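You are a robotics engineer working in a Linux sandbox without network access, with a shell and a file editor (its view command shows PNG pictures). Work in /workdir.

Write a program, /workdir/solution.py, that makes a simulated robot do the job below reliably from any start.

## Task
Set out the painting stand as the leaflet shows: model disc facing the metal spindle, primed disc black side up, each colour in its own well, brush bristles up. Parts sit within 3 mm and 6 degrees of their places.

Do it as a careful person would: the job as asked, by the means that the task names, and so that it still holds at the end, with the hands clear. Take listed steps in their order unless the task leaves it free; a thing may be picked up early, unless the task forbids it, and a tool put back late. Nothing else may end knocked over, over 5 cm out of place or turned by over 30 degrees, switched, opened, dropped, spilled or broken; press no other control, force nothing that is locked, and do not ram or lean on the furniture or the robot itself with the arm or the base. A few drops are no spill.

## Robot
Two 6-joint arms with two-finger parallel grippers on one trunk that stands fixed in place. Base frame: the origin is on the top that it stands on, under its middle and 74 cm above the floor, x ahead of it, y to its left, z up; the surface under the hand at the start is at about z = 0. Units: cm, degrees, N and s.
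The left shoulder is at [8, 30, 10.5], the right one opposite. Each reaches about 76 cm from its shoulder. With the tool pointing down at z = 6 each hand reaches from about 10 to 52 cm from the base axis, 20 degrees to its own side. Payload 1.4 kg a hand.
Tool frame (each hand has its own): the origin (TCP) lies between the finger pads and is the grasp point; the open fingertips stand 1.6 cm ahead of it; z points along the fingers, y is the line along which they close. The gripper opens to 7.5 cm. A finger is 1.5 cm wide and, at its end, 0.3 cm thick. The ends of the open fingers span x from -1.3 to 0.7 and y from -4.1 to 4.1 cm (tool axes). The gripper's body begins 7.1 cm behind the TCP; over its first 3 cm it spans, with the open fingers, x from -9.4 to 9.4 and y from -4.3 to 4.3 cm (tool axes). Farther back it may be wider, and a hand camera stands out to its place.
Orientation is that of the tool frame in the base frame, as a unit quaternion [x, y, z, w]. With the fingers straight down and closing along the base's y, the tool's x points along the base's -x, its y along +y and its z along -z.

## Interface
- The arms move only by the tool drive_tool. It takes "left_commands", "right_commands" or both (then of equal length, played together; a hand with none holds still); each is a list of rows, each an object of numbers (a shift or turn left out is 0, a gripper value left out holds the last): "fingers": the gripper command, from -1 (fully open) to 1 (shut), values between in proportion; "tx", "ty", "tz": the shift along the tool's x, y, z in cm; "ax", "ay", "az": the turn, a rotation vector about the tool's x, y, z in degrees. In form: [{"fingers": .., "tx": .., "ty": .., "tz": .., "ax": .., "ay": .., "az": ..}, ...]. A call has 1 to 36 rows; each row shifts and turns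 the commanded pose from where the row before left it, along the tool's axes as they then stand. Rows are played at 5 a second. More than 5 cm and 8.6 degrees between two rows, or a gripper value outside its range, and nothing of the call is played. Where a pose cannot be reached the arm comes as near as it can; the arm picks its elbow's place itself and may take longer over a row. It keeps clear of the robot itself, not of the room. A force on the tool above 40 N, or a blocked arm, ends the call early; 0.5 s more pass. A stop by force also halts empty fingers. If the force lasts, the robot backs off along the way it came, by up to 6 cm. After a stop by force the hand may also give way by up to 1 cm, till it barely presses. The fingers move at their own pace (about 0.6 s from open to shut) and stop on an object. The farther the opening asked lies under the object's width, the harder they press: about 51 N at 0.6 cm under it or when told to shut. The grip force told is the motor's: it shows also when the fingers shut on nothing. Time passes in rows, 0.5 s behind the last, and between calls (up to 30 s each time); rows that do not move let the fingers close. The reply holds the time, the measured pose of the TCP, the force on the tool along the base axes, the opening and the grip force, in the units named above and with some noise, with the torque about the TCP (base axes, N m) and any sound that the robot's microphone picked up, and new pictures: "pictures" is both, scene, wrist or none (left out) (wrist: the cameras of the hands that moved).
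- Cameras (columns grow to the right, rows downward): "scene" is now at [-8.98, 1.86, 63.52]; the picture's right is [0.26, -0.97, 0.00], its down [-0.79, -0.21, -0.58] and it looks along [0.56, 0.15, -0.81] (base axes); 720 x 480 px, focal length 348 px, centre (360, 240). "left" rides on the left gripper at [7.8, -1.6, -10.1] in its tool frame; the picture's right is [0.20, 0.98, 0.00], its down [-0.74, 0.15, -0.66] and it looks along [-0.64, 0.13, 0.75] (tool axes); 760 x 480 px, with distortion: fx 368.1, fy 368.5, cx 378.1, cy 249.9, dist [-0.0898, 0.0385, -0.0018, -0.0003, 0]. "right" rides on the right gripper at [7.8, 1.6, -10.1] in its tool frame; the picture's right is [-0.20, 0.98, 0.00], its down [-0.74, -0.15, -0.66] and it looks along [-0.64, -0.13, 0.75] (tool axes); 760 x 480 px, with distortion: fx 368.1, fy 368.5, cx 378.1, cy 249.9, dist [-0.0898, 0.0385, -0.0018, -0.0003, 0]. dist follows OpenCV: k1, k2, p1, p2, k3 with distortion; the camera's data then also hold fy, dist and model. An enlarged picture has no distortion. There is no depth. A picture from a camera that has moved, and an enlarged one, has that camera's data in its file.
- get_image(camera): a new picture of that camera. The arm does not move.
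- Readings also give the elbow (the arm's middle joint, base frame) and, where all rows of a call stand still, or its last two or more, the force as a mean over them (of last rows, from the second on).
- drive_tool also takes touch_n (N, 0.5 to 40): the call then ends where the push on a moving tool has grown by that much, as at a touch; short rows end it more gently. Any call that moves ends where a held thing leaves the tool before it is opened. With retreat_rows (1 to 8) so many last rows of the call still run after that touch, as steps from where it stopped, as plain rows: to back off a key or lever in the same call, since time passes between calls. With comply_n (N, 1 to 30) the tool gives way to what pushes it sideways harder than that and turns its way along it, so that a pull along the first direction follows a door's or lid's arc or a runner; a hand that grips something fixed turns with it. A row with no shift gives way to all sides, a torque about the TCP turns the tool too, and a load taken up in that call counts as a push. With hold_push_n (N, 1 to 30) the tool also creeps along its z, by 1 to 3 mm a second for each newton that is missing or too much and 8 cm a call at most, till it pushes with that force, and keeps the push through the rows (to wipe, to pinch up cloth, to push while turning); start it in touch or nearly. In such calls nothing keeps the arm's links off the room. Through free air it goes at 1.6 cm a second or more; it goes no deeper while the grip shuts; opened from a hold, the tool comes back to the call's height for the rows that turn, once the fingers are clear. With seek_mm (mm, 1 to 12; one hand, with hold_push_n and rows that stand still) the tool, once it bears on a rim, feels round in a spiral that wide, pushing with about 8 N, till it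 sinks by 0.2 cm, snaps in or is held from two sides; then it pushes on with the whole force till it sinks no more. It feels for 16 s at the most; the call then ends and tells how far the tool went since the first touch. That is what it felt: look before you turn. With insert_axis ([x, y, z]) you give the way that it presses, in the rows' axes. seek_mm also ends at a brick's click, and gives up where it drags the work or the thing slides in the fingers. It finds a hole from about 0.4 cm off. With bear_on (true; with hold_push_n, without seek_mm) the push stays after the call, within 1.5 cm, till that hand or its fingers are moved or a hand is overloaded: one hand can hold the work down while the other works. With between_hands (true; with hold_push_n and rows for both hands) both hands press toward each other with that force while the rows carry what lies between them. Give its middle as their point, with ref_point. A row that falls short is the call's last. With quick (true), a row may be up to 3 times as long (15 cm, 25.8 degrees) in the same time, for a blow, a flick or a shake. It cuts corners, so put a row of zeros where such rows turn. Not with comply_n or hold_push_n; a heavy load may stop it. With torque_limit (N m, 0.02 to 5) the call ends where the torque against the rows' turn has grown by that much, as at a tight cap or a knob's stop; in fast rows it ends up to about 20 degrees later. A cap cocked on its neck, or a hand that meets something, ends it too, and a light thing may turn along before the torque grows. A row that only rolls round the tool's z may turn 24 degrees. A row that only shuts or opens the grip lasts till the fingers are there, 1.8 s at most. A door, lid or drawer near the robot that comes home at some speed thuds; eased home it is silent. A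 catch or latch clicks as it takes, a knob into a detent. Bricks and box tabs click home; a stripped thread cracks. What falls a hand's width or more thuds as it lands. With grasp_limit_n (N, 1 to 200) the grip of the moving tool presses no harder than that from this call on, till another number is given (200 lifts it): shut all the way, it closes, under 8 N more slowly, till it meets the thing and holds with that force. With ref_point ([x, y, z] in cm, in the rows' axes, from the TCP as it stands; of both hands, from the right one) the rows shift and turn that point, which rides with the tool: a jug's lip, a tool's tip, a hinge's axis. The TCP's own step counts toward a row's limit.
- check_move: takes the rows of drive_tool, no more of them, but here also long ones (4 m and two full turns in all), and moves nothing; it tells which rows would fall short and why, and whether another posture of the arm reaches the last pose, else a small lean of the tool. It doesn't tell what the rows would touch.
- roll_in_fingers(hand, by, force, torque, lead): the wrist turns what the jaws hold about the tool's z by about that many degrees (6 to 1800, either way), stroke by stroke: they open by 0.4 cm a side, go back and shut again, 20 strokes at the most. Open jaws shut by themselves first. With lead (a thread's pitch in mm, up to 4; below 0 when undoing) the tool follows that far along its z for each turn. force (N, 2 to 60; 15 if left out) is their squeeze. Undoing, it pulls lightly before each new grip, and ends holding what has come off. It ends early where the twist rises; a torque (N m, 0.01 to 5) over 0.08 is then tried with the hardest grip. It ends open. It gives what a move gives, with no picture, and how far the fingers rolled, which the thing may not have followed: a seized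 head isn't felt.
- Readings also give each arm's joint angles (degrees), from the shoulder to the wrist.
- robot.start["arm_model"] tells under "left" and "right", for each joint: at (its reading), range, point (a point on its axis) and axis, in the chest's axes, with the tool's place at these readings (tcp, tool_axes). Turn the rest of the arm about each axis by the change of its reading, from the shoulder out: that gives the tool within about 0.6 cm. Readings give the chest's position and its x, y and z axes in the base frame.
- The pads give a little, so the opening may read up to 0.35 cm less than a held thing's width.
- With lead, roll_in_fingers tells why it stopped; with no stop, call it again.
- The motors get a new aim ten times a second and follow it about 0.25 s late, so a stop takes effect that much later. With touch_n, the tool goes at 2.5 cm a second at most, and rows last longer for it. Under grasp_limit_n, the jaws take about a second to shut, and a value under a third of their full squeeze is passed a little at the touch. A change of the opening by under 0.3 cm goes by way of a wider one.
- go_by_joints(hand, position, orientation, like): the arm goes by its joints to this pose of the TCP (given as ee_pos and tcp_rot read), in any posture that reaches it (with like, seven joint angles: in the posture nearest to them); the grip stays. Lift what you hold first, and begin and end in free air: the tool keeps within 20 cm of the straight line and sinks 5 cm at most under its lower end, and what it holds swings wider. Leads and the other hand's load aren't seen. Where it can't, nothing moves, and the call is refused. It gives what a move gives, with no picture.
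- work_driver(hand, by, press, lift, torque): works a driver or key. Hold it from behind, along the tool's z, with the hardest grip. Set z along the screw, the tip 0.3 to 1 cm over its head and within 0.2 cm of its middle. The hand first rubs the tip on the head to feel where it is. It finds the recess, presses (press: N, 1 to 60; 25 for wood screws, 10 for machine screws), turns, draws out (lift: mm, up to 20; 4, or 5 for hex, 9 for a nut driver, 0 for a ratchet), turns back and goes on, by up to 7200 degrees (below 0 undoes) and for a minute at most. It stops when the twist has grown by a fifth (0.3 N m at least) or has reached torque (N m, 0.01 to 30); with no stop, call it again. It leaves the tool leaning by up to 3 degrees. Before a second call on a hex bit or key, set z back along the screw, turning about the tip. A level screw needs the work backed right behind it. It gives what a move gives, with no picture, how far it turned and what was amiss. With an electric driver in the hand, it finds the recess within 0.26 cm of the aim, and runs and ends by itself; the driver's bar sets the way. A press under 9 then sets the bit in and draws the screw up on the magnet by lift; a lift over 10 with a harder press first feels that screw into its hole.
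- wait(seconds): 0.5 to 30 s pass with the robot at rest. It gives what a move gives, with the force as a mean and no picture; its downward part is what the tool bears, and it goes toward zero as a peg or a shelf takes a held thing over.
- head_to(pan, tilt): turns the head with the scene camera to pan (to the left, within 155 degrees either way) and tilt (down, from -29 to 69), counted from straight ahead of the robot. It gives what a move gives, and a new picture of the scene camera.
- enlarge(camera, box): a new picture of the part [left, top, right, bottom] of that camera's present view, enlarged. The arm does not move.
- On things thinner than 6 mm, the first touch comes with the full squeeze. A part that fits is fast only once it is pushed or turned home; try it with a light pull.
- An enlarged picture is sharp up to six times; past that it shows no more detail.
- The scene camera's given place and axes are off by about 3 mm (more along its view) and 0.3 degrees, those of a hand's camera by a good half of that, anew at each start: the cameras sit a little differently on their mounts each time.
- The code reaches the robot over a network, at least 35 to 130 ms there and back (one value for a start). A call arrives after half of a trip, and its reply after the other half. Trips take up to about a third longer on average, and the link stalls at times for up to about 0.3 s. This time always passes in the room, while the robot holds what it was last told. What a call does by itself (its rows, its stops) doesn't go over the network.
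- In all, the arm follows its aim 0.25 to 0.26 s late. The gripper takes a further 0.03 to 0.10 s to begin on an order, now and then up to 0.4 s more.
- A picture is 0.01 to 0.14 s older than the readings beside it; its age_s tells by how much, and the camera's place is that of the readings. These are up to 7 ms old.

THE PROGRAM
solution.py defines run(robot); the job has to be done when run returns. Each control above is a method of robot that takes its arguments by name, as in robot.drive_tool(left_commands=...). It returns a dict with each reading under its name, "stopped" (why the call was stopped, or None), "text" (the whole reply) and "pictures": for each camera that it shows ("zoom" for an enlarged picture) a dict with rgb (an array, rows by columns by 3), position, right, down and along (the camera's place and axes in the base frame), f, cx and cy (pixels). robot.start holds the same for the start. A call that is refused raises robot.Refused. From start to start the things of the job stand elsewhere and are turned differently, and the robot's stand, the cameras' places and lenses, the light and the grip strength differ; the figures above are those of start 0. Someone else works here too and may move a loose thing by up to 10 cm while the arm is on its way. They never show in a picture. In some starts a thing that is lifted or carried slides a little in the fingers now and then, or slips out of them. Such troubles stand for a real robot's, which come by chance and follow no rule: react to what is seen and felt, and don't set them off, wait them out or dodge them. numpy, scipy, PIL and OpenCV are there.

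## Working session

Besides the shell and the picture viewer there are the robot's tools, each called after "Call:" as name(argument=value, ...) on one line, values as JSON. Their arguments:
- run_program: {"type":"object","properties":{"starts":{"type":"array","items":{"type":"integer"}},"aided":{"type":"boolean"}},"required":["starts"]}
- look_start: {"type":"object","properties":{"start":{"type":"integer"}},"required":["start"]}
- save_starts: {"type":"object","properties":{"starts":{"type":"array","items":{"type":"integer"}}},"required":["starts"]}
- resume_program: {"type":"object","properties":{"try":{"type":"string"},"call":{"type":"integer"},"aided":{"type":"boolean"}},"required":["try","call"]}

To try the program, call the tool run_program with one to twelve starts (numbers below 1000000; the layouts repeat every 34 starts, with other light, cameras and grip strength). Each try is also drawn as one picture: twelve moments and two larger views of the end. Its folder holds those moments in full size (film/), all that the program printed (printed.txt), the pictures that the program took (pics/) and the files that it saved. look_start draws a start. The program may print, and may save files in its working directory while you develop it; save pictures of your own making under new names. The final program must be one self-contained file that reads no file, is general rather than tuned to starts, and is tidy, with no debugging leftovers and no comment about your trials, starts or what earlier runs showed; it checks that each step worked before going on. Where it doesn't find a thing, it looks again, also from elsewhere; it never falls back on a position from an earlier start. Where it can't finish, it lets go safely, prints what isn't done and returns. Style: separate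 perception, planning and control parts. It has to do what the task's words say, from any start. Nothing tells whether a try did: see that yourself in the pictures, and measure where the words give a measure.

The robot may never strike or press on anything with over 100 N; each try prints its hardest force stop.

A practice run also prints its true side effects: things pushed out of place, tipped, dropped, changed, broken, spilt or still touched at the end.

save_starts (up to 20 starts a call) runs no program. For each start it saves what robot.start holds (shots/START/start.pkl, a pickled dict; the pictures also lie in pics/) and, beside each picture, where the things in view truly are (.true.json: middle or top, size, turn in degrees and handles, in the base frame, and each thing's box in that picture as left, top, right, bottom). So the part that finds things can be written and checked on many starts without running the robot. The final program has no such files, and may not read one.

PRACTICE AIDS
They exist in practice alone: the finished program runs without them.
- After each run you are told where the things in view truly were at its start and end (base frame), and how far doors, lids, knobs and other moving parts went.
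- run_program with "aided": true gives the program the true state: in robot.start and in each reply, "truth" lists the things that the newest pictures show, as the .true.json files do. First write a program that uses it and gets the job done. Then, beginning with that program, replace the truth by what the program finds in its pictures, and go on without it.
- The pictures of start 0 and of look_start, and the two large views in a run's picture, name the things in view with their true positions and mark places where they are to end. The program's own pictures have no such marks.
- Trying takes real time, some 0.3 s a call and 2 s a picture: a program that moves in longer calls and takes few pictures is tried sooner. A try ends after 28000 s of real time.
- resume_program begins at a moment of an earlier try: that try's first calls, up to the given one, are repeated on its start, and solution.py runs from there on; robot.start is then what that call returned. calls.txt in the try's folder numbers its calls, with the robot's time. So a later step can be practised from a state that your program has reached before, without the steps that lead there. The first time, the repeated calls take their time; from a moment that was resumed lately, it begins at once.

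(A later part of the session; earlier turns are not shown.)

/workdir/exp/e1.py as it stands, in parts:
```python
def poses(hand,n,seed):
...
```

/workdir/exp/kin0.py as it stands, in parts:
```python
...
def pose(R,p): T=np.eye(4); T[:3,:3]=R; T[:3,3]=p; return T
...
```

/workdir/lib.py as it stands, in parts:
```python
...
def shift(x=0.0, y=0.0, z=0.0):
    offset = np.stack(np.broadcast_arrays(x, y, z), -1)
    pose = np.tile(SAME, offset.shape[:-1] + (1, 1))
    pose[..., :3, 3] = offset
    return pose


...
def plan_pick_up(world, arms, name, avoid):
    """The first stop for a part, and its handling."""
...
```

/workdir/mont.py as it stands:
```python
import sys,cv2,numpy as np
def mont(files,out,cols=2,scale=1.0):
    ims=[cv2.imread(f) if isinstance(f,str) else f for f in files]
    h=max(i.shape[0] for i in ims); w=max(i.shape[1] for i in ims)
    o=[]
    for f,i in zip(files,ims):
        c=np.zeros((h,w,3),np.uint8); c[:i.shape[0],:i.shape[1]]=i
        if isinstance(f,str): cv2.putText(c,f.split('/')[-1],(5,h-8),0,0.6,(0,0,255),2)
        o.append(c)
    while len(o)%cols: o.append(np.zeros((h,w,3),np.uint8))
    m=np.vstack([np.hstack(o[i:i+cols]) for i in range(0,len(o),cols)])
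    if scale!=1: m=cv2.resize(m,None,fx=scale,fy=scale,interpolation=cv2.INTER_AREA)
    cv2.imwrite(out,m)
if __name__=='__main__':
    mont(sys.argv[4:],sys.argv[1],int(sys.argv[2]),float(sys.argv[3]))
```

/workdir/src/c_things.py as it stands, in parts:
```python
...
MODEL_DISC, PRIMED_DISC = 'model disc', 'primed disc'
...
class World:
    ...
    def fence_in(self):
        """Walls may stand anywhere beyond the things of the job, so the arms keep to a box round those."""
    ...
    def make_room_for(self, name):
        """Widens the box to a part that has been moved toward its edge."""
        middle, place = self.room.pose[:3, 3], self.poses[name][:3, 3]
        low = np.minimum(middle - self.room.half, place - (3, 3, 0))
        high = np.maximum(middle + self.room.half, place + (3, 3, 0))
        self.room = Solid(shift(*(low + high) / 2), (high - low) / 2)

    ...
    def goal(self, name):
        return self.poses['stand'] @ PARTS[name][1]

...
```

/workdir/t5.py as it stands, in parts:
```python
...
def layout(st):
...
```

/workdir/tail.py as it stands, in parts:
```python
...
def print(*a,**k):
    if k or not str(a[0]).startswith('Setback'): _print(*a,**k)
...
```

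Call:
run_program(starts=[278,279,285,288,290,292,296,297,300,304])

```text
start 278: the program ran to its end; ended at 742 s after 479 calls; force stops 0; side effects: none; picture: runs/027_start278/film.png
truly, at the start (base frame, cm): painting stand middle [28.2, 28.2, 4.9], turned -178.0 degrees; model flower disc middle [34.3, 48.8, 7.0], turned -86.0 degrees; primed black disc middle [27.4, 48.3, 7.0], turned -86.0 degrees; white paint jar middle [56.9, -7.8, 2.3], turned -93.0 degrees; blue paint jar middle [43.1, -27.8, 2.3], turned 105.0 degrees; green paint jar middle [13.0, -4.4, 2.3], turned -119.0 degrees; violet paint jar middle [20.3, -16.1, 2.7], turned -13.0 degrees; red paint jar middle [35.1, 2.0, 3.2], turned 8.0 degrees; yellow paint jar middle [28.9, 2.5, 3.2], turned 67.0 degrees; blue flat brush middle [40.4, -2.9, 9.9], turned -90.0 degrees; painting stand leaflet middle [61.5, 29.1, 13.3], turned -86.0 degrees; twin disc holder middle [30.6, 48.5, 1.6], turned -86.0 degrees; paint jar board middle [32.6, -6.5, 1.8], turned -90.0 degrees; brush box middle [27.0, -52.3, 1.0], turned 1.0 degrees
truly, at the end (base frame, cm): painting stand middle [28.3, 28.2, 4.9], turned -178.0 degrees; model flower disc middle [36.8, 21.1, 6.9], turned -178.0 degrees; primed black disc middle [35.9, 31.3, 8.6], turned 92.0 degrees; white paint jar middle [22.7, 21.6, 3.7], turned -66.0 degrees; blue paint jar middle [16.1, 21.3, 3.7], turned 163.0 degrees; green paint jar middle [22.4, 27.9, 3.7], turned 153.0 degrees; violet paint jar middle [15.9, 27.7, 3.7], turned -21.0 degrees; red paint jar middle [22.2, 34.4, 3.7], turned 70.0 degrees; yellow paint jar middle [15.7, 34.1, 3.7], turned -131.0 degrees; blue flat brush middle [28.1, 23.7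, 9.4], turned 2.0 degrees; painting stand leaflet middle [61.5, 29.1, 13.3], turned -86.0 degrees
Setback: the violet is not where it was
The stand is set out.

start 279: the program ran to its end; ended at 578 s after 353 calls; force stops 0; side effects: none; picture: runs/027_start279/film.png
truly, at the start (base frame, cm): painting stand middle [32.3, 14.0, 4.9], turned -90.0 degrees; model flower disc middle [34.3, 39.4, 7.0], turned -93.0 degrees; primed black disc middle [27.3, 39.8, 7.0], turned -93.0 degrees; white paint jar middle [17.5, -9.7, 2.3], turned 46.0 degrees; blue paint jar middle [42.1, -6.9, 3.2], turned -128.0 degrees; green paint jar middle [12.6, 5.9, 2.3], turned 143.0 degrees; violet paint jar middle [14.0, -21.0, 2.3], turned 34.0 degrees; red paint jar middle [40.4, -31.5, 2.0], turned 3.0 degrees; yellow paint jar middle [32.2, -14.6, 3.2], turned -116.0 degrees; blue flat brush middle [40.4, -12.9, 9.9], turned -90.0 degrees; twin disc holder middle [30.6, 39.6, 1.6], turned -93.0 degrees; paint jar board middle [32.6, -16.5, 1.8], turned -90.0 degrees; painting stand leaflet middle [59.8, 15.0, 13.3], turned -95.0 degrees; brush box middle [27.0, -62.3, 1.0], turned 1.0 degrees
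truly, at the end (base frame, cm): painting stand middle [37.4, 15.4, 4.9], turned -91.0 degrees; model flower disc middle [44.9, 23.5, 6.9], turned -91.0 degrees; primed black disc middle [34.7, 23.2, 8.6], turned -121.0 degrees; white paint jar middle [43.8, 9.5, 3.7], turned 121.0 degrees; blue paint jar middle [43.7, 2.9, 3.7], turned -85.0 degrees; green paint jar middle [37.3, 9.6, 3.7], turned -21.0 degrees; violet paint jar middle [37.3, 3.0, 3.7], turned -145.0 degrees; red paint jar middle [30.9, 9.7, 3.7], turned 176.0 degrees; yellow paint jar middle [30.9, 3.1, 3.7], turned -77.0 degrees; blue flat brush middle [41.8, 14.9, 9.4], turned -90.0 degrees; twin disc holder middle [30.7, 39.6, 1.6], turned -93.0 degrees; painting stand leaflet middle [59.8, 15.0, 13.3], turned -95.0 degrees; paint jar board middle [32.6, -16.5, 1.8], turned -90.0 degrees
The stand is set out.

start 285: the program ran to its end; ended at 686 s after 437 calls; force stops 0; side effects: none; picture: runs/027_start285/film.png
truly, at the start (base frame, cm): painting stand middle [32.5, 26.7, 4.9], turned -93.0 degrees; model flower disc middle [35.5, 52.8, 7.0], turned -92.0 degrees; primed black disc middle [28.5, 53.1, 7.0], turned -92.0 degrees; white paint jar middle [38.8, 6.9, 2.0], turned 0.0 degrees; blue paint jar middle [50.0, -7.2, 2.3], turned 155.0 degrees; green paint jar middle [23.2, 0.8, 3.2], turned -71.0 degrees; violet paint jar middle [10.7, 8.5, 2.3], turned -98.0 degrees; red paint jar middle [4.5, -10.3, 2.3], turned 89.0 degrees; yellow paint jar middle [39.6, -21.2, 2.0], turned -3.0 degrees; blue flat brush middle [40.3, -2.3, 9.9], turned -90.0 degrees; painting stand leaflet middle [61.8, 31.6, 13.3], turned -94.0 degrees; twin disc holder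 middle [31.7, 53.0, 1.6], turned -92.0 degrees; paint jar board middle [32.5, -5.8, 1.8], turned -90.0 degrees; brush box middle [27.0, -52.3, 1.0], turned 1.0 degrees; red tub middle [24.6, -59.7, 1.8], turned -87.0 degrees
truly, at the end (base frame, cm): painting stand middle [32.5, 26.7, 4.9], turned -93.0 degrees; model flower disc middle [40.6, 34.6, 6.9], turned -93.0 degrees; primed black disc middle [30.2, 34.7, 8.6], turned -79.0 degrees; white paint jar middle [38.6, 20.5, 3.7], turned 168.0 degrees; blue paint jar middle [38.2, 13.9, 3.7], turned 162.0 degrees; green paint jar middle [32.1, 21.0, 3.7], turned -29.0 degrees; violet paint jar middle [31.7, 14.4, 3.7], turned 164.0 degrees; red paint jar middle [25.8, 21.4, 3.7], turned 101.0 degrees; yellow paint jar middle [25.3, 14.7, 3.7], turned 129.0 degrees; blue flat brush middle [37.0, 26.0, 9.4], turned -94.0 degrees; painting stand leaflet middle [61.8, 31.6, 13.3], turned -94.0 degrees
The stand is set out.

start 288: the program ran to its end; ended at 596 s after 361 calls; force stops 0; side effects: none; picture: runs/027_start288/film.png
truly, at the start (base frame, cm): painting stand middle [27.3, 15.9, 4.9], turned 177.0 degrees; model flower disc middle [33.8, 38.4, 7.0], turned -95.0 degrees; primed black disc middle [26.9, 39.0, 7.0], turned -95.0 degrees; white paint jar middle [52.5, -21.4, 2.3], turned -130.0 degrees; blue paint jar middle [25.0, -17.5, 3.2], turned 9.0 degrees; green paint jar middle [9.3, -7.0, 2.3], turned -33.0 degrees; violet paint jar middle [41.7, -32.1, 2.0], turned 1.0 degrees; red paint jar middle [29.7, -30.9, 2.3], turned 2.0 degrees; yellow paint jar middle [15.4, -22.5, 2.3], turned 124.0 degrees; blue flat brush middle [40.4, -12.9, 9.9], turned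 -90.0 degrees; twin disc holder middle [30.1, 38.7, 1.6], turned -95.0 degrees; paint jar board middle [32.6, -16.5, 1.8], turned -90.0 degrees; painting stand leaflet middle [57.7, 14.7, 13.3], turned -89.0 degrees; brush box middle [27.0, -62.3, 1.0], turned 1.0 degrees
truly, at the end (base frame, cm): painting stand middle [27.2, 16.0, 4.9], turned 176.0 degrees; model flower disc middle [35.2, 8.1, 6.9], turned 176.0 degrees; primed black disc middle [35.2, 18.3, 8.6], turned 71.0 degrees; white paint jar middle [21.1, 10.0, 3.7], turned -68.0 degrees; blue paint jar middle [14.5, 10.4, 3.7], turned 15.0 degrees; green paint jar middle [21.4, 16.3, 3.7], turned -122.0 degrees; violet paint jar middle [14.9, 16.7, 3.7], turned -129.0 degrees; red paint jar middle [21.9, 22.7, 3.7], turned 3.0 degrees; yellow paint jar middle [15.3, 23.2, 3.7], turned 100.0 degrees; blue flat brush middle [26.6, 11.6, 9.4], turned 177.0 degrees; painting stand leaflet middle [57.7, 14.7, 13.3], turned -89.0 degrees; twin disc holder middle [30.1, 38.7, 1.6], turned -95.0 degrees; paint jar board middle [32.6, -16.5, 1.8], turned -90.0 degrees
The stand is set out.

start 290: the program ran to its end; ended at 638 s after 393 calls; force stops 0; side effects: none; picture: runs/027_start290/film.png
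truly, at the start (base frame, cm): painting stand middle [25.6, 13.4, 4.9], turned -85.0 degrees; model flower disc middle [34.4, 44.5, 7.0], turned -84.0 degrees; primed black disc middle [27.5, 43.7, 7.0], turned -84.0 degrees; white paint jar middle [17.6, -15.3, 2.0], turned -90.0 degrees; blue paint jar middle [39.9, -28.8, 2.8], turned -29.0 degrees; green paint jar middle [40.2, -37.9, 2.3], turned 153.0 degrees; violet paint jar middle [12.9, -23.8, 2.3], turned -164.0 degrees; red paint jar middle [40.9, -3.6, 2.3], turned -69.0 degrees; yellow paint jar middle [40.6, -21.0, 3.2], turned 15.0 degrees; blue flat brush middle [40.4, -12.9, 9.9], turned -90.0 degrees; paint jar board middle [32.6, -16.5, 1.8], turned -90.0 degrees; painting stand leaflet middle [57.5, 21.3, 13.3], turned -96.0 degrees; twin disc holder middle [30.7, 44.0, 1.6], turned -84.0 degrees; brush box middle [27.0, -62.3, 1.0], turned 1.0 degrees; red tub middle [24.6, -69.7, 1.8], turned -87.0 degrees
truly, at the end (base frame, cm): painting stand middle [25.6, 13.4, 4.9], turned -85.0 degrees; model flower disc middle [32.3, 22.3, 6.9], turned -85.0 degrees; primed black disc middle [22.2, 21.0, 8.6], turned -56.0 degrees; white paint jar middle [32.5, 8.1, 3.7], turned 28.0 degrees; blue paint jar middle [33.1, 1.6, 3.7], turned 100.0 degrees; green paint jar middle [26.1, 7.7, 3.7], turned -147.0 degrees; violet paint jar middle [26.7, 1.2, 3.7], turned 16.0 degrees; red paint jar middle [19.7, 7.2, 3.7], turned -42.0 degrees; yellow paint jar middle [20.3, 0.5, 3.7], turned 34.0 degrees; blue flat brush middle [30.1, 13.4, 9.4], turned -85.0 degrees; painting stand leaflet middle [57.5, 21.3, 13.3], turned -96.0 degrees; twin disc holder middle [30.7, 44.0, 1.6], turned -84.0 degrees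; paint jar board middle [32.6, -16.5, 1.8], turned -90.0 degrees
The stand is set out.

start 292: the program ran to its end; ended at 533 s after 343 calls; force stops 0; side effects: none; picture: runs/027_start292/film.png
truly, at the start (base frame, cm): painting stand middle [22.3, -16.0, 4.9], turned -90.0 degrees; model flower disc middle [24.3, 9.4, 7.0], turned -94.0 degrees; primed black disc middle [17.3, 9.9, 7.0], turned -94.0 degrees; white paint jar middle [15.9, -64.6, 2.3], turned -38.0 degrees; blue paint jar middle [47.9, -40.6, 2.3], turned -30.0 degrees; green paint jar middle [-0.8, -42.8, 2.3], turned -83.0 degrees; violet paint jar middle [18.3, -46.5, 3.2], turned -34.0 degrees; red paint jar middle [0.2, -52.1, 2.3], turned 144.0 degrees; yellow paint jar middle [1.4, -9.7, 2.3], turned 85.0 degrees; blue flat brush middle [30.4, -42.9, 9.9], turned -90.0 degrees; paint jar board middle [22.6, -46.5, 1.8], turned -90.0 degrees; twin disc holder middle [20.6, 9.6, 1.6], turned -94.0 degrees; painting stand leaflet middle [47.5, -8.8, 13.3], turned -96.0 degrees; brush box middle [17.0, -92.3, 1.0], turned 1.0 degrees
truly, at the end (base frame, cm): painting stand middle [22.3, -16.0, 4.9], turned -90.0 degrees; model flower disc middle [29.8, -7.7, 6.9], turned -90.0 degrees; primed black disc middle [19.6, -8.2, 8.6], turned -15.0 degrees; white paint jar middle [19.8, -69.3, 2.3], turned -38.0 degrees; blue paint jar middle [28.7, -28.3, 3.7], turned -174.0 degrees; green paint jar middle [22.3, -21.8, 3.7], turned 22.0 degrees; violet paint jar middle [22.3, -28.4, 3.7], turned 7.0 degrees; red paint jar middle [15.9, -21.8, 3.7], turned -147.0 degrees; yellow paint jar middle [15.9, -28.5, 3.7], turned -156.0 degrees; blue flat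 brush middle [26.7, -16.4, 9.4], turned 91.0 degrees; painting stand leaflet middle [47.5, -8.8, 13.3], turned -96.0 degrees
Setback: the white is not where it was
Setback: no hand can bring the white to its place
Setback: no hand can bring the white to its place
Setback: no hand can bring the white to its place
Not in place: white

start 296: the program ran to its end; ended at 633 s after 383 calls; force stops 0; side effects: none; picture: runs/027_start296/film.png
truly, at the start (base frame, cm): painting stand middle [24.8, 15.6, 4.9], turned 89.0 degrees; model flower disc middle [34.1, 43.8, 7.0], turned -84.0 degrees; primed black disc middle [27.2, 43.1, 7.0], turned -84.0 degrees; white paint jar middle [48.8, -11.3, 2.3], turned 65.0 degrees; blue paint jar middle [46.8, -29.9, 2.3], turned -33.0 degrees; green paint jar middle [26.9, -15.2, 3.2], turned -120.0 degrees; violet paint jar middle [41.4, -5.6, 3.2], turned 179.0 degrees; red paint jar middle [17.1, -30.3, 2.3], turned 134.0 degrees; yellow paint jar middle [27.2, -32.1, 2.3], turned -155.0 degrees; blue flat brush middle [39.1, -11.5, 9.9], turned -90.0 degrees; twin disc holder middle [30.4, 43.4, 1.6], turned -84.0 degrees; paint jar board middle [31.2, -15.0, 1.8], turned -90.0 degrees; painting stand leaflet middle [60.1, 23.9, 13.3], turned -84.0 degrees; brush box middle [27.0, -62.3, 1.0], turned 1.0 degrees; red tub middle [24.6, -69.7, 1.8], turned -87.0 degrees
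truly, at the end (base frame, cm): painting stand middle [24.8, 15.6, 4.9], turned 89.0 degrees; model flower disc middle [17.3, 7.3, 6.9], turned 89.0 degrees; primed black disc middle [27.5, 7.7, 8.6], turned 42.0 degrees; white paint jar middle [18.5, 21.6, 3.7], turned 65.0 degrees; blue paint jar middle [18.6, 28.1, 3.7], turned 61.0 degrees; green paint jar middle [24.9, 21.3, 3.7], turned -151.0 degrees; violet paint jar middle [25.0, 28.1, 3.7], turned -173.0 degrees; red paint jar middle [31.3, 21.4, 3.7], turned -158.0 degrees; yellow paint jar middle [31.4, 27.9, 3.7], turned -127.0 degrees; blue flat brush middle [20.3, 16.0, 9.4], turned -91.0 degrees; painting stand leaflet middle [60.1, 23.9, 13.3], turned -84.0 degrees; twin disc holder middle [30.4, 43.4, 1.6], turned -84.0 degrees; paint jar board middle [31.2, -15.0, 1.8], turned -90.0 degrees
The stand is set out.

start 297: the program ran to its end; ended at 549 s after 328 calls; force stops 0; side effects: none; picture: runs/027_start297/film.png
truly, at the start (base frame, cm): painting stand middle [27.1, -17.3, 4.9], turned 91.0 degrees; model flower disc middle [33.9, 12.8, 7.0], turned -101.0 degrees; primed black disc middle [27.1, 14.1, 7.0], turned -101.0 degrees; white paint jar middle [24.3, -39.1, 3.2], turned 112.0 degrees; blue paint jar middle [39.4, -53.2, 3.2], turned 70.0 degrees; green paint jar middle [9.7, -54.4, 2.3], turned 136.0 degrees; violet paint jar middle [39.4, -38.6, 3.2], turned 110.0 degrees; red paint jar middle [49.2, -51.2, 2.3], turned -34.0 degrees; yellow paint jar middle [35.9, -64.8, 2.3], turned -51.0 degrees; blue flat brush middle [40.4, -42.9, 9.9], turned -90.0 degrees; twin disc holder middle [30.3, 13.5, 1.6], turned -101.0 degrees; paint jar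 board middle [32.6, -46.5, 1.8], turned -90.0 degrees; brush box middle [27.0, -92.3, 1.0], turned 1.0 degrees; painting stand leaflet middle [57.0, -3.8, 13.3], turned -73.0 degrees; red tub middle [24.6, -99.7, 1.8], turned -87.0 degrees
truly, at the end (base frame, cm): painting stand middle [27.1, -17.3, 4.9], turned 91.0 degrees; model flower disc middle [19.7, -25.6, 6.9], turned 90.0 degrees; primed black disc middle [29.9, -25.0, 8.6], turned -30.0 degrees; white paint jar middle [20.6, -11.6, 3.7], turned -138.0 degrees; blue paint jar middle [20.5, -5.0, 3.7], turned 175.0 degrees; green paint jar middle [26.9, -11.5, 3.7], turned -179.0 degrees; violet paint jar middle [27.0, -4.9, 3.7], turned 59.0 degrees; red paint jar middle [33.4, -11.4, 3.7], turned -7.0 degrees; yellow paint jar middle [33.3, -4.8, 3.7], turned 40.0 degrees; blue flat brush middle [22.6, -16.9, 9.4], turned -89.0 degrees; twin disc holder middle [30.3, 13.5, 1.6], turned -101.0 degrees; paint jar board middle [32.6, -46.5, 1.8], turned -90.0 degrees
The stand is set out.

start 300: the program ran to its end; ended at 591 s after 375 calls; force stops 0; side effects: none; picture: runs/027_start300/film.png
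truly, at the start (base frame, cm): painting stand middle [32.7, 25.8, 4.9], turned -91.0 degrees; model flower disc middle [35.5, 51.5, 7.0], turned -90.0 degrees; primed black disc middle [28.6, 51.5, 7.0], turned -90.0 degrees; white paint jar middle [37.0, -8.0, 3.2], turned -50.0 degrees; blue paint jar middle [11.3, 6.9, 2.3], turned 102.0 degrees; green paint jar middle [31.7, -21.5, 2.3], turned 112.0 degrees; violet paint jar middle [17.7, -20.1, 2.3], turned 108.0 degrees; red paint jar middle [16.1, 28.5, 2.3], turned 8.0 degrees; yellow paint jar middle [39.0, -15.5, 3.2], turned 67.0 degrees; blue flat brush middle [40.4, -2.9, 9.9], turned -90.0 degrees; painting stand leaflet middle [60.1, 20.0, 13.3], turned -94.0 degrees; twin disc holder middle [31.8, 51.5, 1.6], turned -90.0 degrees; paint jar board middle [32.6, -6.5, 1.8], turned -90.0 degrees; brush box middle [27.0, -52.3, 1.0], turned 1.0 degrees; red tub middle [24.6, -59.7, 1.8], turned -87.0 degrees
truly, at the end (base frame, cm): painting stand middle [32.7, 25.8, 4.9], turned -91.0 degrees; model flower disc middle [40.3, 34.0, 6.9], turned -91.0 degrees; primed black disc middle [30.1, 33.7, 8.6], turned -79.0 degrees; white paint jar middle [39.0, 19.8, 3.7], turned -11.0 degrees; blue paint jar middle [39.0, 13.2, 3.7], turned 11.0 degrees; green paint jar middle [32.6, 19.9, 3.7], turned -178.0 degrees; violet paint jar middle [32.6, 13.4, 3.7], turned 147.0 degrees; red paint jar middle [26.3, 20.0, 3.7], turned -132.0 degrees; yellow paint jar middle [26.1, 13.5, 3.7], turned 102.0 degrees; blue flat brush middle [37.2, 25.2, 9.4], turned -91.0 degrees; painting stand leaflet middle [60.1, 20.0, 13.3], turned -94.0 degrees; twin disc holder middle [31.8, 51.5, 1.6], turned -90.0 degrees
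The stand is set out.

start 304: the program ran to its end; ended at 589 s after 354 calls; force stops 0; side effects: none; picture: runs/027_start304/film.png
truly, at the start (base frame, cm): painting stand middle [27.3, -12.1, 4.9], turned 179.0 degrees; model flower disc middle [34.2, 13.1, 7.0], turned -93.0 degrees; primed black disc middle [27.2, 13.4, 7.0], turned -93.0 degrees; white paint jar middle [32.9, -49.8, 3.2], turned -120.0 degrees; blue paint jar middle [41.3, -61.9, 2.0], turned -5.0 degrees; green paint jar middle [22.8, -36.3, 3.2], turned -29.0 degrees; violet paint jar middle [40.8, -36.1, 3.2], turned 159.0 degrees; red paint jar middle [31.0, -56.7, 3.2], turned -7.0 degrees; yellow paint jar middle [14.8, -53.7, 2.3], turned 93.0 degrees; blue flat brush middle [40.4, -42.9, 9.9], turned -90.0 degrees; twin disc holder middle [30.4, 13.3, 1.6], turned -93.0 degrees; paint jar board middle [32.6, -46.5, 1.8], turned -90.0 degrees; brush box middle [27.0, -92.3, 1.0], turned 1.0 degrees; red tub middle [24.6, -99.7, 1.8], turned -87.0 degrees
truly, at the end (base frame, cm): painting stand middle [30.1, -21.0, 4.9], turned 179.0 degrees; model flower disc middle [38.3, -28.6, 6.9], turned 179.0 degrees; primed black disc middle [37.9, -18.3, 8.6], turned 44.0 degrees; white paint jar middle [24.2, -27.3, 3.7], turned -31.0 degrees; blue paint jar middle [17.6, -27.3, 3.7], turned 37.0 degrees; green paint jar middle [24.2, -20.9, 3.7], turned 121.0 degrees; violet paint jar middle [17.7, -20.8, 3.7], turned -107.0 degrees; red paint jar middle [24.3, -14.6, 3.7], turned 77.0 degrees; yellow paint jar middle [17.8, -14.4, 3.7], turned -127.0 degrees; blue flat brush middle [29.6, -25.5, 9.4], turned 180.0 degrees; painting stand leaflet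 middle [59.5, -18.8, 13.3], turned -82.0 degrees; twin disc holder middle [30.4, 13.3, 1.6], turned -93.0 degrees
The stand is set out.
```

View /workdir/runs/027_start292/film.png

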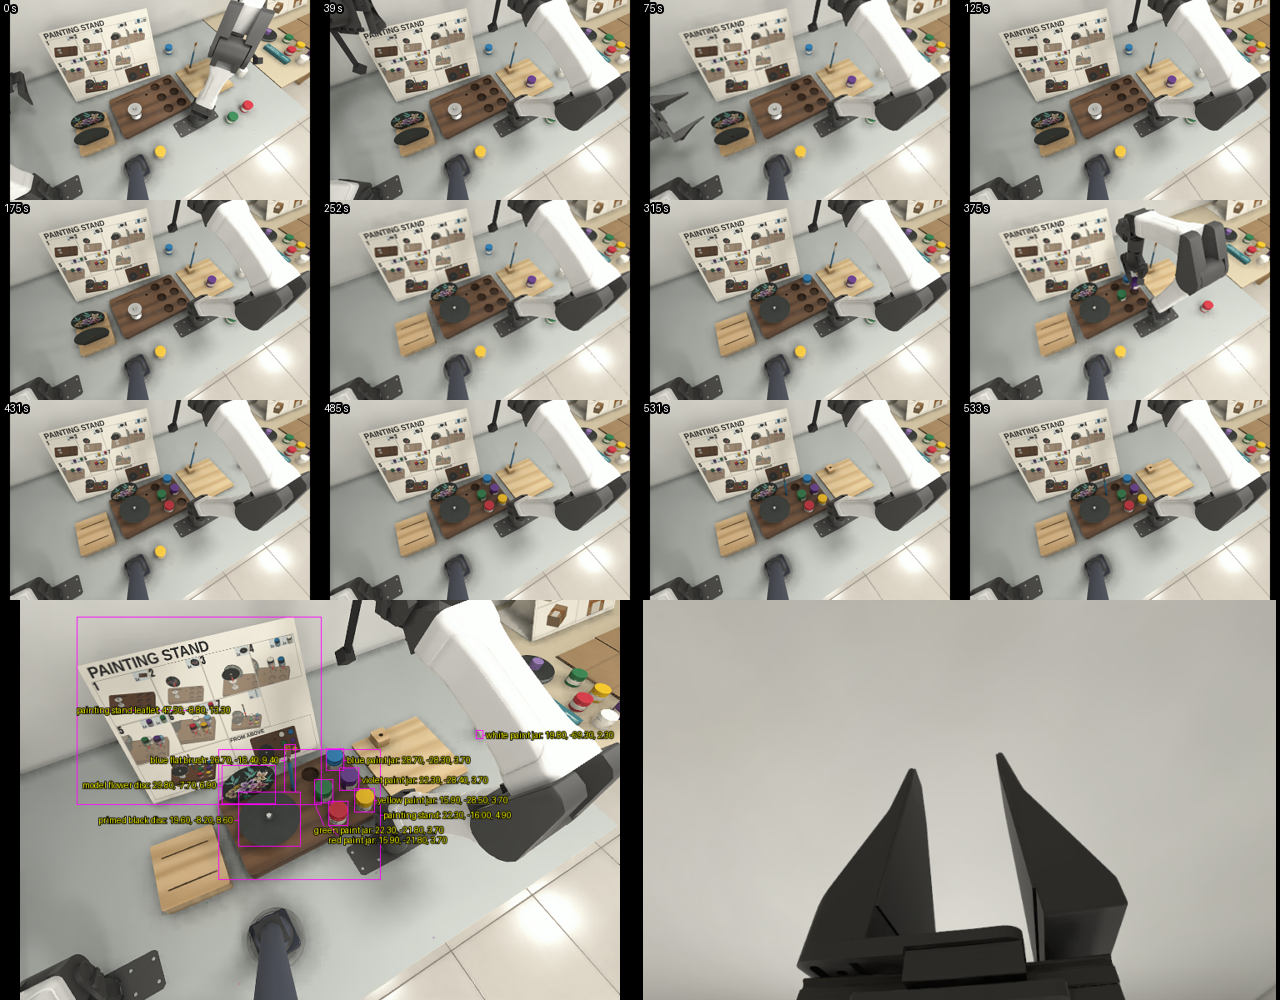

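```bash
cd /workdir; cut -c1-110 runs/027_start292/calls.txt | awk 'NR<=60' ; cat t5.py; cat dev.py | head -60
```

```text
1 4.2 s drive_tool
2 10.6 s drive_tool
3 10.7 s get_image
4 12.5 s enlarge
5 13.9 s enlarge
6 14.8 s enlarge
7 16.2 s enlarge
8 16.5 s enlarge
9 16.9 s enlarge
10 17.2 s enlarge
11 17.6 s enlarge
12 18.0 s enlarge
13 18.5 s enlarge
14 19.4 s enlarge
15 20.1 s enlarge
16 20.6 s enlarge
17 21.1 s enlarge
18 21.5 s enlarge
19 21.9 s enlarge
20 22.9 s enlarge
21 23.9 s enlarge
22 25.0 s enlarge
23 25.4 s enlarge
24 25.8 s enlarge
25 26.2 s enlarge
26 26.7 s enlarge
27 27.1 s enlarge
28 27.7 s enlarge
29 28.1 s enlarge
30 28.5 s get_image
31 28.7 s enlarge
32 29.1 s enlarge
33 29.6 s enlarge
34 30.1 s enlarge
35 30.5 s enlarge
36 31.0 s enlarge
37 31.5 s enlarge
38 32.1 s enlarge
39 32.6 s enlarge
40 33.1 s enlarge
41 33.6 s enlarge
42 34.1 s enlarge
43 34.6 s enlarge
44 35.1 s enlarge
45 38.6 s drive_tool
46 38.7 s get_image
47 38.8 s enlarge
48 39.3 s enlarge
49 39.8 s enlarge
50 40.3 s enlarge
51 40.8 s enlarge
52 41.3 s enlarge
53 41.8 s enlarge
54 42.3 s enlarge
55 42.7 s enlarge
56 43.1 s enlarge
57 43.6 s enlarge
58 44.2 s enlarge
59 44.6 s enlarge
60 45.2 s enlarge
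from dev import *
import types
def mount(h):
    d=pickle.load(open('shots/0/start.pkl','rb')); P=shift(*d[h+'_ee_pos']); P[:3,:3]=Rotation.from_quat(d[h+'_tcp_rot']).as_matrix(); return inv(P)@camera_pose(d['pictures'][h])
arms={h:Arm.__new__(Arm) for h in SIDES}
for h,a in arms.items(): a.__dict__.update(hand=h,calibration=Calibration(h,mount(h)),balked=[],width=7.5,drift=SAME,joints=PARKED,part=None)
def layout(st):
    T={}
    for c in ('left','right','scene'): T.update(truths(json.load(open(f'shots/{st}/pics/000_{c}.true.json'))['things']))
    if 'leaflet' not in T: T['leaflet']=shift(59.5,-18.8 if st==32 else -8.,0.)@turn(Z,-82*DEG)@shift(y=-9.55)
    for n,y in((MODEL_DISC,3.75),(PRIMED_DISC,-3.25)): T[n]=T['holder']@shift(0,y,7.)@turn(X,87*DEG)
    for c in WELLS:
        if .3<T[c][2,2]<.99:
            l=(inv(T['board'])@T[c])[:2,3]; k=abs(l).argmax(); o=T['board'][:3,k]*np.sign(l[k]); T[c]=along(T[c][:3,3],UP+.31*o)
    W=World(); W.poses=T; W.fence_in(); return W
if __name__=='__main__':
  for st in map(int,sys.argv[1:]):
    W=layout(st); out=[]; t0=time.time()
    for n in PARTS:
        a,hd=plan_pick_up(W,arms,n,[]); R=hd and Router(W,arms,n,hd,[]); s=f'{n[:2]} {a.cost:.0f}'
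        if np.isfinite(a.cost):
            b=R.next_stop(a.hand,a.hold); s+='c'*(hd is CRAMPED_JAR)+a.hand[0].upper()+('h' if b.partner is not None else 't' if apart(b.pose,W.goal(n))[0]>1 else '')
        out.append(s); W.poses[n]=W.goal(n)
    print(st,' '.join(out),f'{time.time()-t0:.0f}s',flush=True)
import pickle,json,time,glob,sys
from lib import *
from mont import mont
np.set_printoptions(precision=2,suppress=True,linewidth=180)
NAMES={'painting stand':'stand','paint jar board':'board','twin disc holder':'holder','painting stand leaflet':'leaflet','model flower disc':MODEL_DISC,'primed black disc':PRIMED_DISC,'blue flat brush':'brush',**{c+' paint jar':c for c in WELLS}}
def true_pose(t):
    n=NAMES[t['name']]; c=t['centre']; R=turn(Z,t['yaw']*DEG)
    if n in('stand','board','holder'): return shift(c[0],c[1],0.)@R
    if n=='leaflet': return shift(c[0],c[1],0.)@R@shift(y=-9.55)
    return shift(*map(float,c))@R@turn(X,t['tilt']*DEG)
def truths(l): return {NAMES[t['name']]:true_pose(t) for t in l if t['name'] in NAMES}
def draw(view,shape,rel,solids=(),im=None,col=(0,255,0)):
    im=view.rgb[:,:,::-1].copy() if im is None else im
    p,w,_=view.visible_edges(shape,rel,solids)
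    if len(p):
        u,t=view.outline(rel,p,w); off,ok=view.nearest_edges(u,t,3)
        for a,o in zip(u,ok&(abs(off)<1.4)): cv2.circle(im,tuple((a*4).round().astype(int)),5,col if o else (0,0,255),-1,cv2.LINE_AA,2)
    return im
def show(view,shape,s,solids=(),im=None): return draw(view,shape,inv(s.camera)@s.pose,solids,im)
def loadpic(f):
    p=json.load(open(f[:-4]+'.json')); p['rgb']=cv2.imread(f)[:,:,::-1].copy(); return p
class FakeArm:
    part=None
    def __init__(s,h,q): s.hand,s.joints=h,q
    def body(s): fr=links(s.hand,s.joints); return Balls.join([arm_body(fr),hand_body(s.hand,7.5).at(fr[3])])
class FakeRobot:
    """overview + stored zooms; enlarge composes from the sharpest stored pictures"""
    def __init__(s,scene,zooms=()): s.scene,s.zooms,s.n=scene,sorted(zooms,key=lambda p:p['f']),0
    def get_image(s,camera): return {'pictures':{'scene':s.scene}}
    def enlarge(s,camera,box):
        s.n+=1; k=720/(box[2]-box[0]); p=dict(s.scene); p['f']*=k; p['cx']=(p['cx']-box[0])*k; p['cy']=(p['cy']-box[1])*k
        for z in sorted(s.zooms,key=lambda z:np.hypot(z['cx']-360-(p['cx']-360)*z['f']/p['f'],z['cy']-240-(p['cy']-240)*z['f']/p['f'])):
            r=z['f']/p['f']
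            if .5<r<1.2 and np.hypot(z['cx']-360-(p['cx']-360)*r,z['cy']-240-(p['cy']-240)*r)<110: return {'pictures':{'zoom':z}}
        p['rgb']=cv2.resize(s.scene['rgb'][box[1]:box[3],box[0]:box[2]],(720,480),interpolation=cv2.INTER_CUBIC); return {'pictures':{'zoom':p}}
```

```bash
cd /workdir; export OMP_NUM_THREADS=1; cat > a44.py <<'EOF'
from t5 import *
W=layout(20)
print({n:p[:3,3].round(1).tolist() for n,p in W.poses.items()})
for n in (MODEL_DISC,PRIMED_DISC): W.poses[n]=W.goal(n)
def box(): return (W.room.pose[:3,3]-W.room.half).round(1),(W.room.pose[:3,3]+W.room.half).round(1)
w=W.poses['white']
for seen in (True,False):
    W.poses['white']=w
    if not seen: W.poses.pop('white')
    W.fence_in()
    for p in ((15.9,-64.6),(19.8,-69.3)):
        W.poses['white']=shift(*p,2.3); W.make_room_for('white')
        print('seen at fence time',seen,box(),p,plan_pick_up(W,arms,'white',[])[0].cost)
EOF
python3 a44.py; awk '{printf "%s:%s:%s ", $1,$2,substr($4,1,3)}' runs/027_start292/calls.txt | cut -c1-3600; echo; ls runs/027_start292/pics | grep png | tr '\n' ' ' | sed 's/.png//g'
```

```text
{'stand': [22.3, -16.0, 0.0], 'model disc': [24.3, 9.3, 7.0], 'primed disc': [17.4, 9.8, 7.0], 'white': [15.9, -64.6, 2.3], 'blue': [47.9, -40.6, 2.3], 'green': [-0.8, -42.8, 2.3], 'violet': [18.3, -46.5, 3.2], 'red': [0.2, -52.1, 2.3], 'yellow': [1.4, -9.7, 2.3], 'brush': [30.4, -42.9, 9.9], 'board': [22.6, -46.5, 0.0], 'holder': [20.6, 9.6, 0.0], 'leaflet': [38.0, -7.8, 0.0]}
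seen at fence time True (array([-35. , -90.6,   0. ]), array([59.4, 42. , 75. ])) (15.9, -64.6) 2.3155628804196087
seen at fence time True (array([-35. , -90.6,   0. ]), array([59.4, 42. , 75. ])) (19.8, -69.3) 2.4137843962337753
seen at fence time False (array([-35. , -78.1,   0. ]), array([59.4, 42. , 75. ])) (15.9, -64.6) 2.4443649996778953
seen at fence time False (array([-35. , -78.1,   0. ]), array([59.4, 42. , 75. ])) (19.8, -69.3) 2.6717286490932928
1:4.2:dri 2:10.6:dri 3:10.7:get 4:12.5:enl 5:13.9:enl 6:14.8:enl 7:16.2:enl 8:16.5:enl 9:16.9:enl 10:17.2:enl 11:17.6:enl 12:18.0:enl 13:18.5:enl 14:19.4:enl 15:20.1:enl 16:20.6:enl 17:21.1:enl 18:21.5:enl 19:21.9:enl 20:22.9:enl 21:23.9:enl 22:25.0:enl 23:25.4:enl 24:25.8:enl 25:26.2:enl 26:26.7:enl 27:27.1:enl 28:27.7:enl 29:28.1:enl 30:28.5:get 31:28.7:enl 32:29.1:enl 33:29.6:enl 34:30.1:enl 35:30.5:enl 36:31.0:enl 37:31.5:enl 38:32.1:enl 39:32.6:enl 40:33.1:enl 41:33.6:enl 42:34.1:enl 43:34.6:enl 44:35.1:enl 45:38.6:dri 46:38.7:get 47:38.8:enl 48:39.3:enl 49:39.8:enl 50:40.3:enl 51:40.8:enl 52:41.3:enl 53:41.8:enl 54:42.3:enl 55:42.7:enl 56:43.1:enl 57:43.6:enl 58:44.2:enl 59:44.6:enl 60:45.2:enl 61:48.7:dri 62:51.5:dri 63:52.9:hea 64:52.9:get 65:53.1:enl 66:53.8:enl 67:54.5:enl 68:56.6:hea 69:56.7:get 70:59.5:dri 71:62.4:dri 72:62.4:get 73:68.0:dri 74:68.1:get 75:74.7:dri 76:74.8:get 77:82.7:dri 78:88.4:dri 79:88.5:get 80:94.4:dri 81:99.6:dri 82:99.7:get 83:107.6:dri 84:107.7:get 85:114.5:dri 86:114.6:get 87:119.2:dri 88:119.2:get 89:124.7:dri 90:124.8:get 91:125.0:get 92:130.0:dri 93:130.1:get 94:137.2:dri 95:137.3:get 96:144.5:dri 97:144.6:get 98:152.7:dri 99:152.8:get 100:158.6:dri 101:158.7:get 102:162.8:dri 103:162.9:get 104:170.1:dri 105:170.2:get 106:175.1:dri 107:175.2:get 108:175.3:get 109:177.1:dri 110:181.5:dri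 111:181.6:get 112:183.0:dri 113:184.2:dri 114:185.4:dri 115:186.8:dri 116:186.8:get 117:186.9:enl 118:192.2:dri 119:192.2:get 120:192.6:enl 121:195.0:dri 122:196.0:dri 123:196.8:dri 124:197.6:dri 125:198.6:dri 126:200.3:dri 127:201.1:dri 128:201.9:dri 129:202.9:dri 130:203.7:dri 131:204.9:dri 132:206.3:dri 133:210.7:dri 134:210.8:get 135:210.9:enl 136:211.2:enl 137:211.6:enl 138:211.9:enl 139:212.2:get 140:214.0:dri 141:218.8:dri 142:218.9:get 143:220.1:dri 144:221.3:dri 145:222.1:dri 146:223.3:dri 147:224.7:dri 148:224.8:get 149:224.9:enl 150:232.8:dri 151:232.9:get 152:233.2:enl 153:235.3:dri 154:236.3:dri 155:237.1:dri 156:238.8:dri 157:240.1:dri 158:241.8:dri 159:242.6:dri 160:243.8:dri 161:244.6:dri 162:245.8:dri 163:247.2:dri 164:252.5:dri 165:252.6:get 166:253.5:enl 167:255.1:enl 168:255.4:enl 169:255.7:get 170:257.5:dri 171:262.5:dri 172:262.6:get 173:267.9:dri 174:268.0:get 175:268.2:enl 176:268.4:enl 177:268.9:enl 178:269.5:enl 179:270.1:enl 180:271.0:enl 181:272.3:get 182:273.8:dri 183:279.6:dri 184:279.7:get 185:281.4:dri 186:283.0:dri 187:283.8:dri 188:285.5:dri 189:287.4:dri 190:287.4:get 191:287.5:enl 192:297.6:dri 193:297.7:get 194:298.1:enl 195:300.7:dri 196:301.6:dri 197:303.4:dri 198:304.4:dri 199:305.6:dri 200:306.4:dri 201:307.6:dri 202:309.4:dri 203:314.9:dri 204:314.9:get 205:315.1:enl 206:315.4:get 207:316.9:dri 208:322.3:dri 209:322.4:get 210:323.6:dri 211:325.2:dri 212:326.9:dri 213:328.7:dri 214:328.8:get 215:328.9:enl 216:336.9:dri 217:337.0:get 218:337.3:enl 219:340.2:dri 220:341.2:dri 221:343.0:dri 222:343.8:dri 223:345.0:dri 224:345.8:dri 225:347.0:dri 226:348.8:dri 227:353.0:dri 228:353.1:get 229:354.2:enl 230:354.6:enl 231:354.9:get 232:356.5:dri 233:362.8:dri 234:362.9:get 235:364.2:dri 236:365.8:dri 237:367.0:dri 238:368.8:dri 239:368.9:get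 240:369.0:enl 241:375.3:dri 242:375.4:get 243:375.7:enl 244:378.8:dri 245:379.8:dri 246:381.6:dri 247:382.4:dri 248:383.6:dri 249:384.4:dri 250:385.6:dri 251:387.4:dri 252:391.6:dri 253:391.6:get 254:391.8:enl 255:392.1:get 256:393.6:dri 257:399.0:dri 258:399.1:get 259:400.3:dri 260:401.9:dri 261:403.6:dri 262:405.4:dri 263:405.5:get 264:405.6:enl 265:414.1:dri 266:414.1:get 267:414.6:enl 268:417.4:dri 269:418.4:dri 270:419.2:dri 271:421.0:d

000_left 000_right 000_scene 004_scene 005_zoom 006_zoom 007_zoom 008_zoom 010_zoom 011_zoom 012_zoom 013_zoom 014_zoom 015_zoom 016_zoom 017_zoom 018_zoom 019_zoom 020_zoom 022_zoom 023_zoom 024_zoom 025_zoom 026_zoom 027_zoom 028_zoom 029_zoom 031_zoom 032_zoom 033_zoom 034_scene 035_zoom 036_zoom 037_zoom 038_zoom 039_zoom 040_zoom 041_zoom 042_zoom 043_zoom 044_zoom 045_zoom 047_zoom 048_zoom 049_zoom 051_scene 052_zoom 053_zoom 054_zoom 055_zoom 056_zoom 057_zoom 058_zoom 059_zoom 060_zoom 061_zoom 062_zoom 063_zoom 065_zoom 066_zoom 070_scene 071_scene 072_zoom 073_zoom 074_zoom 075_scene 076_scene 080_scene 083_left 086_left 091_left 096_left 099_left 102_left 104_left 107_scene 108_scene 110_right 113_right 116_right 119_right 121_right 124_right 126_right 129_scene 130_scene 133_right 139_right 140_zoom 142_right 143_zoom 159_scene 160_zoom 161_zoom 162_zoom 163_zoom 164_scene 167_left 174_left 175_zoom 177_left 178_zoom 193_scene 194_zoom 195_zoom 196_zoom 197_scene 200_right 202_scene 203_zoom 204_zoom 205_zoom 206_zoom 207_zoom 208_zoom 209_scene 212_right 219_right 220_zoom 222_right 223_zoom 234_scene 235_zoom 236_scene 239_right 244_right 245_zoom 248_right 249_zoom 259_scene 260_zoom 261_zoom 262_scene 265_right 270_right 271_zoom 274_right 275_zoom 285_scene 286_zoom 287_scene 290_right 295_right 296_zoom 299_right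 300_zoom 311_scene 312_zoom 313_scene 316_right 322_right 323_zoom 326_right 327_zoom 339_scene 340_zoom 341_zoom 342_scene 345_right 350_right 351_zoom 354_right 355_zoom 367_scene 368_zoom 369_scene 370_zoom 371_zoom 372_scene 373_scene 374_zoom 375_zoom 376_scene 377_scene 378_zoom 379_zoom 
```

```bash
cd /workdir && P=runs/027_start292/pics && python3 mont.py m 3 0.6 $P/200_right.png $P/202_scene.png $P/20[3-8]_zoom.png $P/371_zoom.png; ls -la v/m.png; cat mont.py
```

```text
-rw-r--r-- 1 agent agent 209952 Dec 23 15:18 v/m.png
import sys,cv2,numpy as np
def mont(files,out,cols=2,scale=1.0):
    ims=[cv2.imread(f) if isinstance(f,str) else f for f in files]
    h=max(i.shape[0] for i in ims); w=max(i.shape[1] for i in ims)
    o=[]
    for f,i in zip(files,ims):
        c=np.zeros((h,w,3),np.uint8); c[:i.shape[0],:i.shape[1]]=i
        if isinstance(f,str): cv2.putText(c,f.split('/')[-1],(5,h-8),0,0.6,(0,0,255),2)
        o.append(c)
    while len(o)%cols: o.append(np.zeros((h,w,3),np.uint8))
    m=np.vstack([np.hstack(o[i:i+cols]) for i in range(0,len(o),cols)])
    if scale!=1: m=cv2.resize(m,None,fx=scale,fy=scale,interpolation=cv2.INTER_AREA)
    cv2.imwrite(out,m)
if __name__=='__main__':
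    mont(sys.argv[4:],sys.argv[1],int(sys.argv[2]),float(sys.argv[3]))Traceback (most recent call last):
  File "/workdir/mont.py", line 15, in <module>
    mont(sys.argv[4:],sys.argv[1],int(sys.argv[2]),float(sys.argv[3]))
    ~~~~^^^^^^^^^^^^^^^^^^^^^^^^^^^^^^^^^^^^^^^^^^^^^^^^^^^^^^^^^^^^^^
  File "/workdir/mont.py", line 13, in mont
    cv2.imwrite(out,m)
    ~~~~~~~~~~~^^^^^^^
cv2.error: OpenCV(4.12.0) /io/opencv/modules/imgcodecs/src/loadsave.cpp:1051: error: (-2:Unspecified error) could not find a writer for the specified extension in function 'imwrite_'
```

View /workdir/v/m.png

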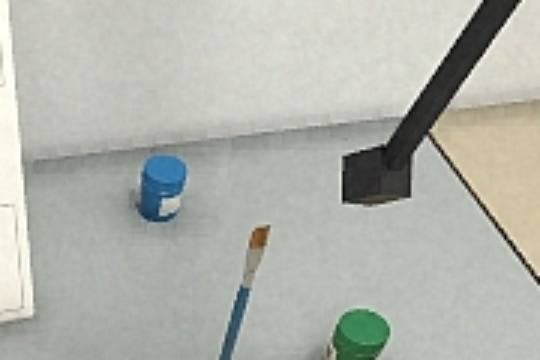

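```bash
cd /workdir && P=runs/027_start292/pics && python3 mont.py v/m292.png 3 0.6 $P/200_right.png $P/202_scene.png $P/20[3-8]_zoom.png $P/371_zoom.png; ls -la v/m292.png
```

```text
-rw-r--r-- 1 agent agent 1553542 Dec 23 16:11 v/m292.png
```

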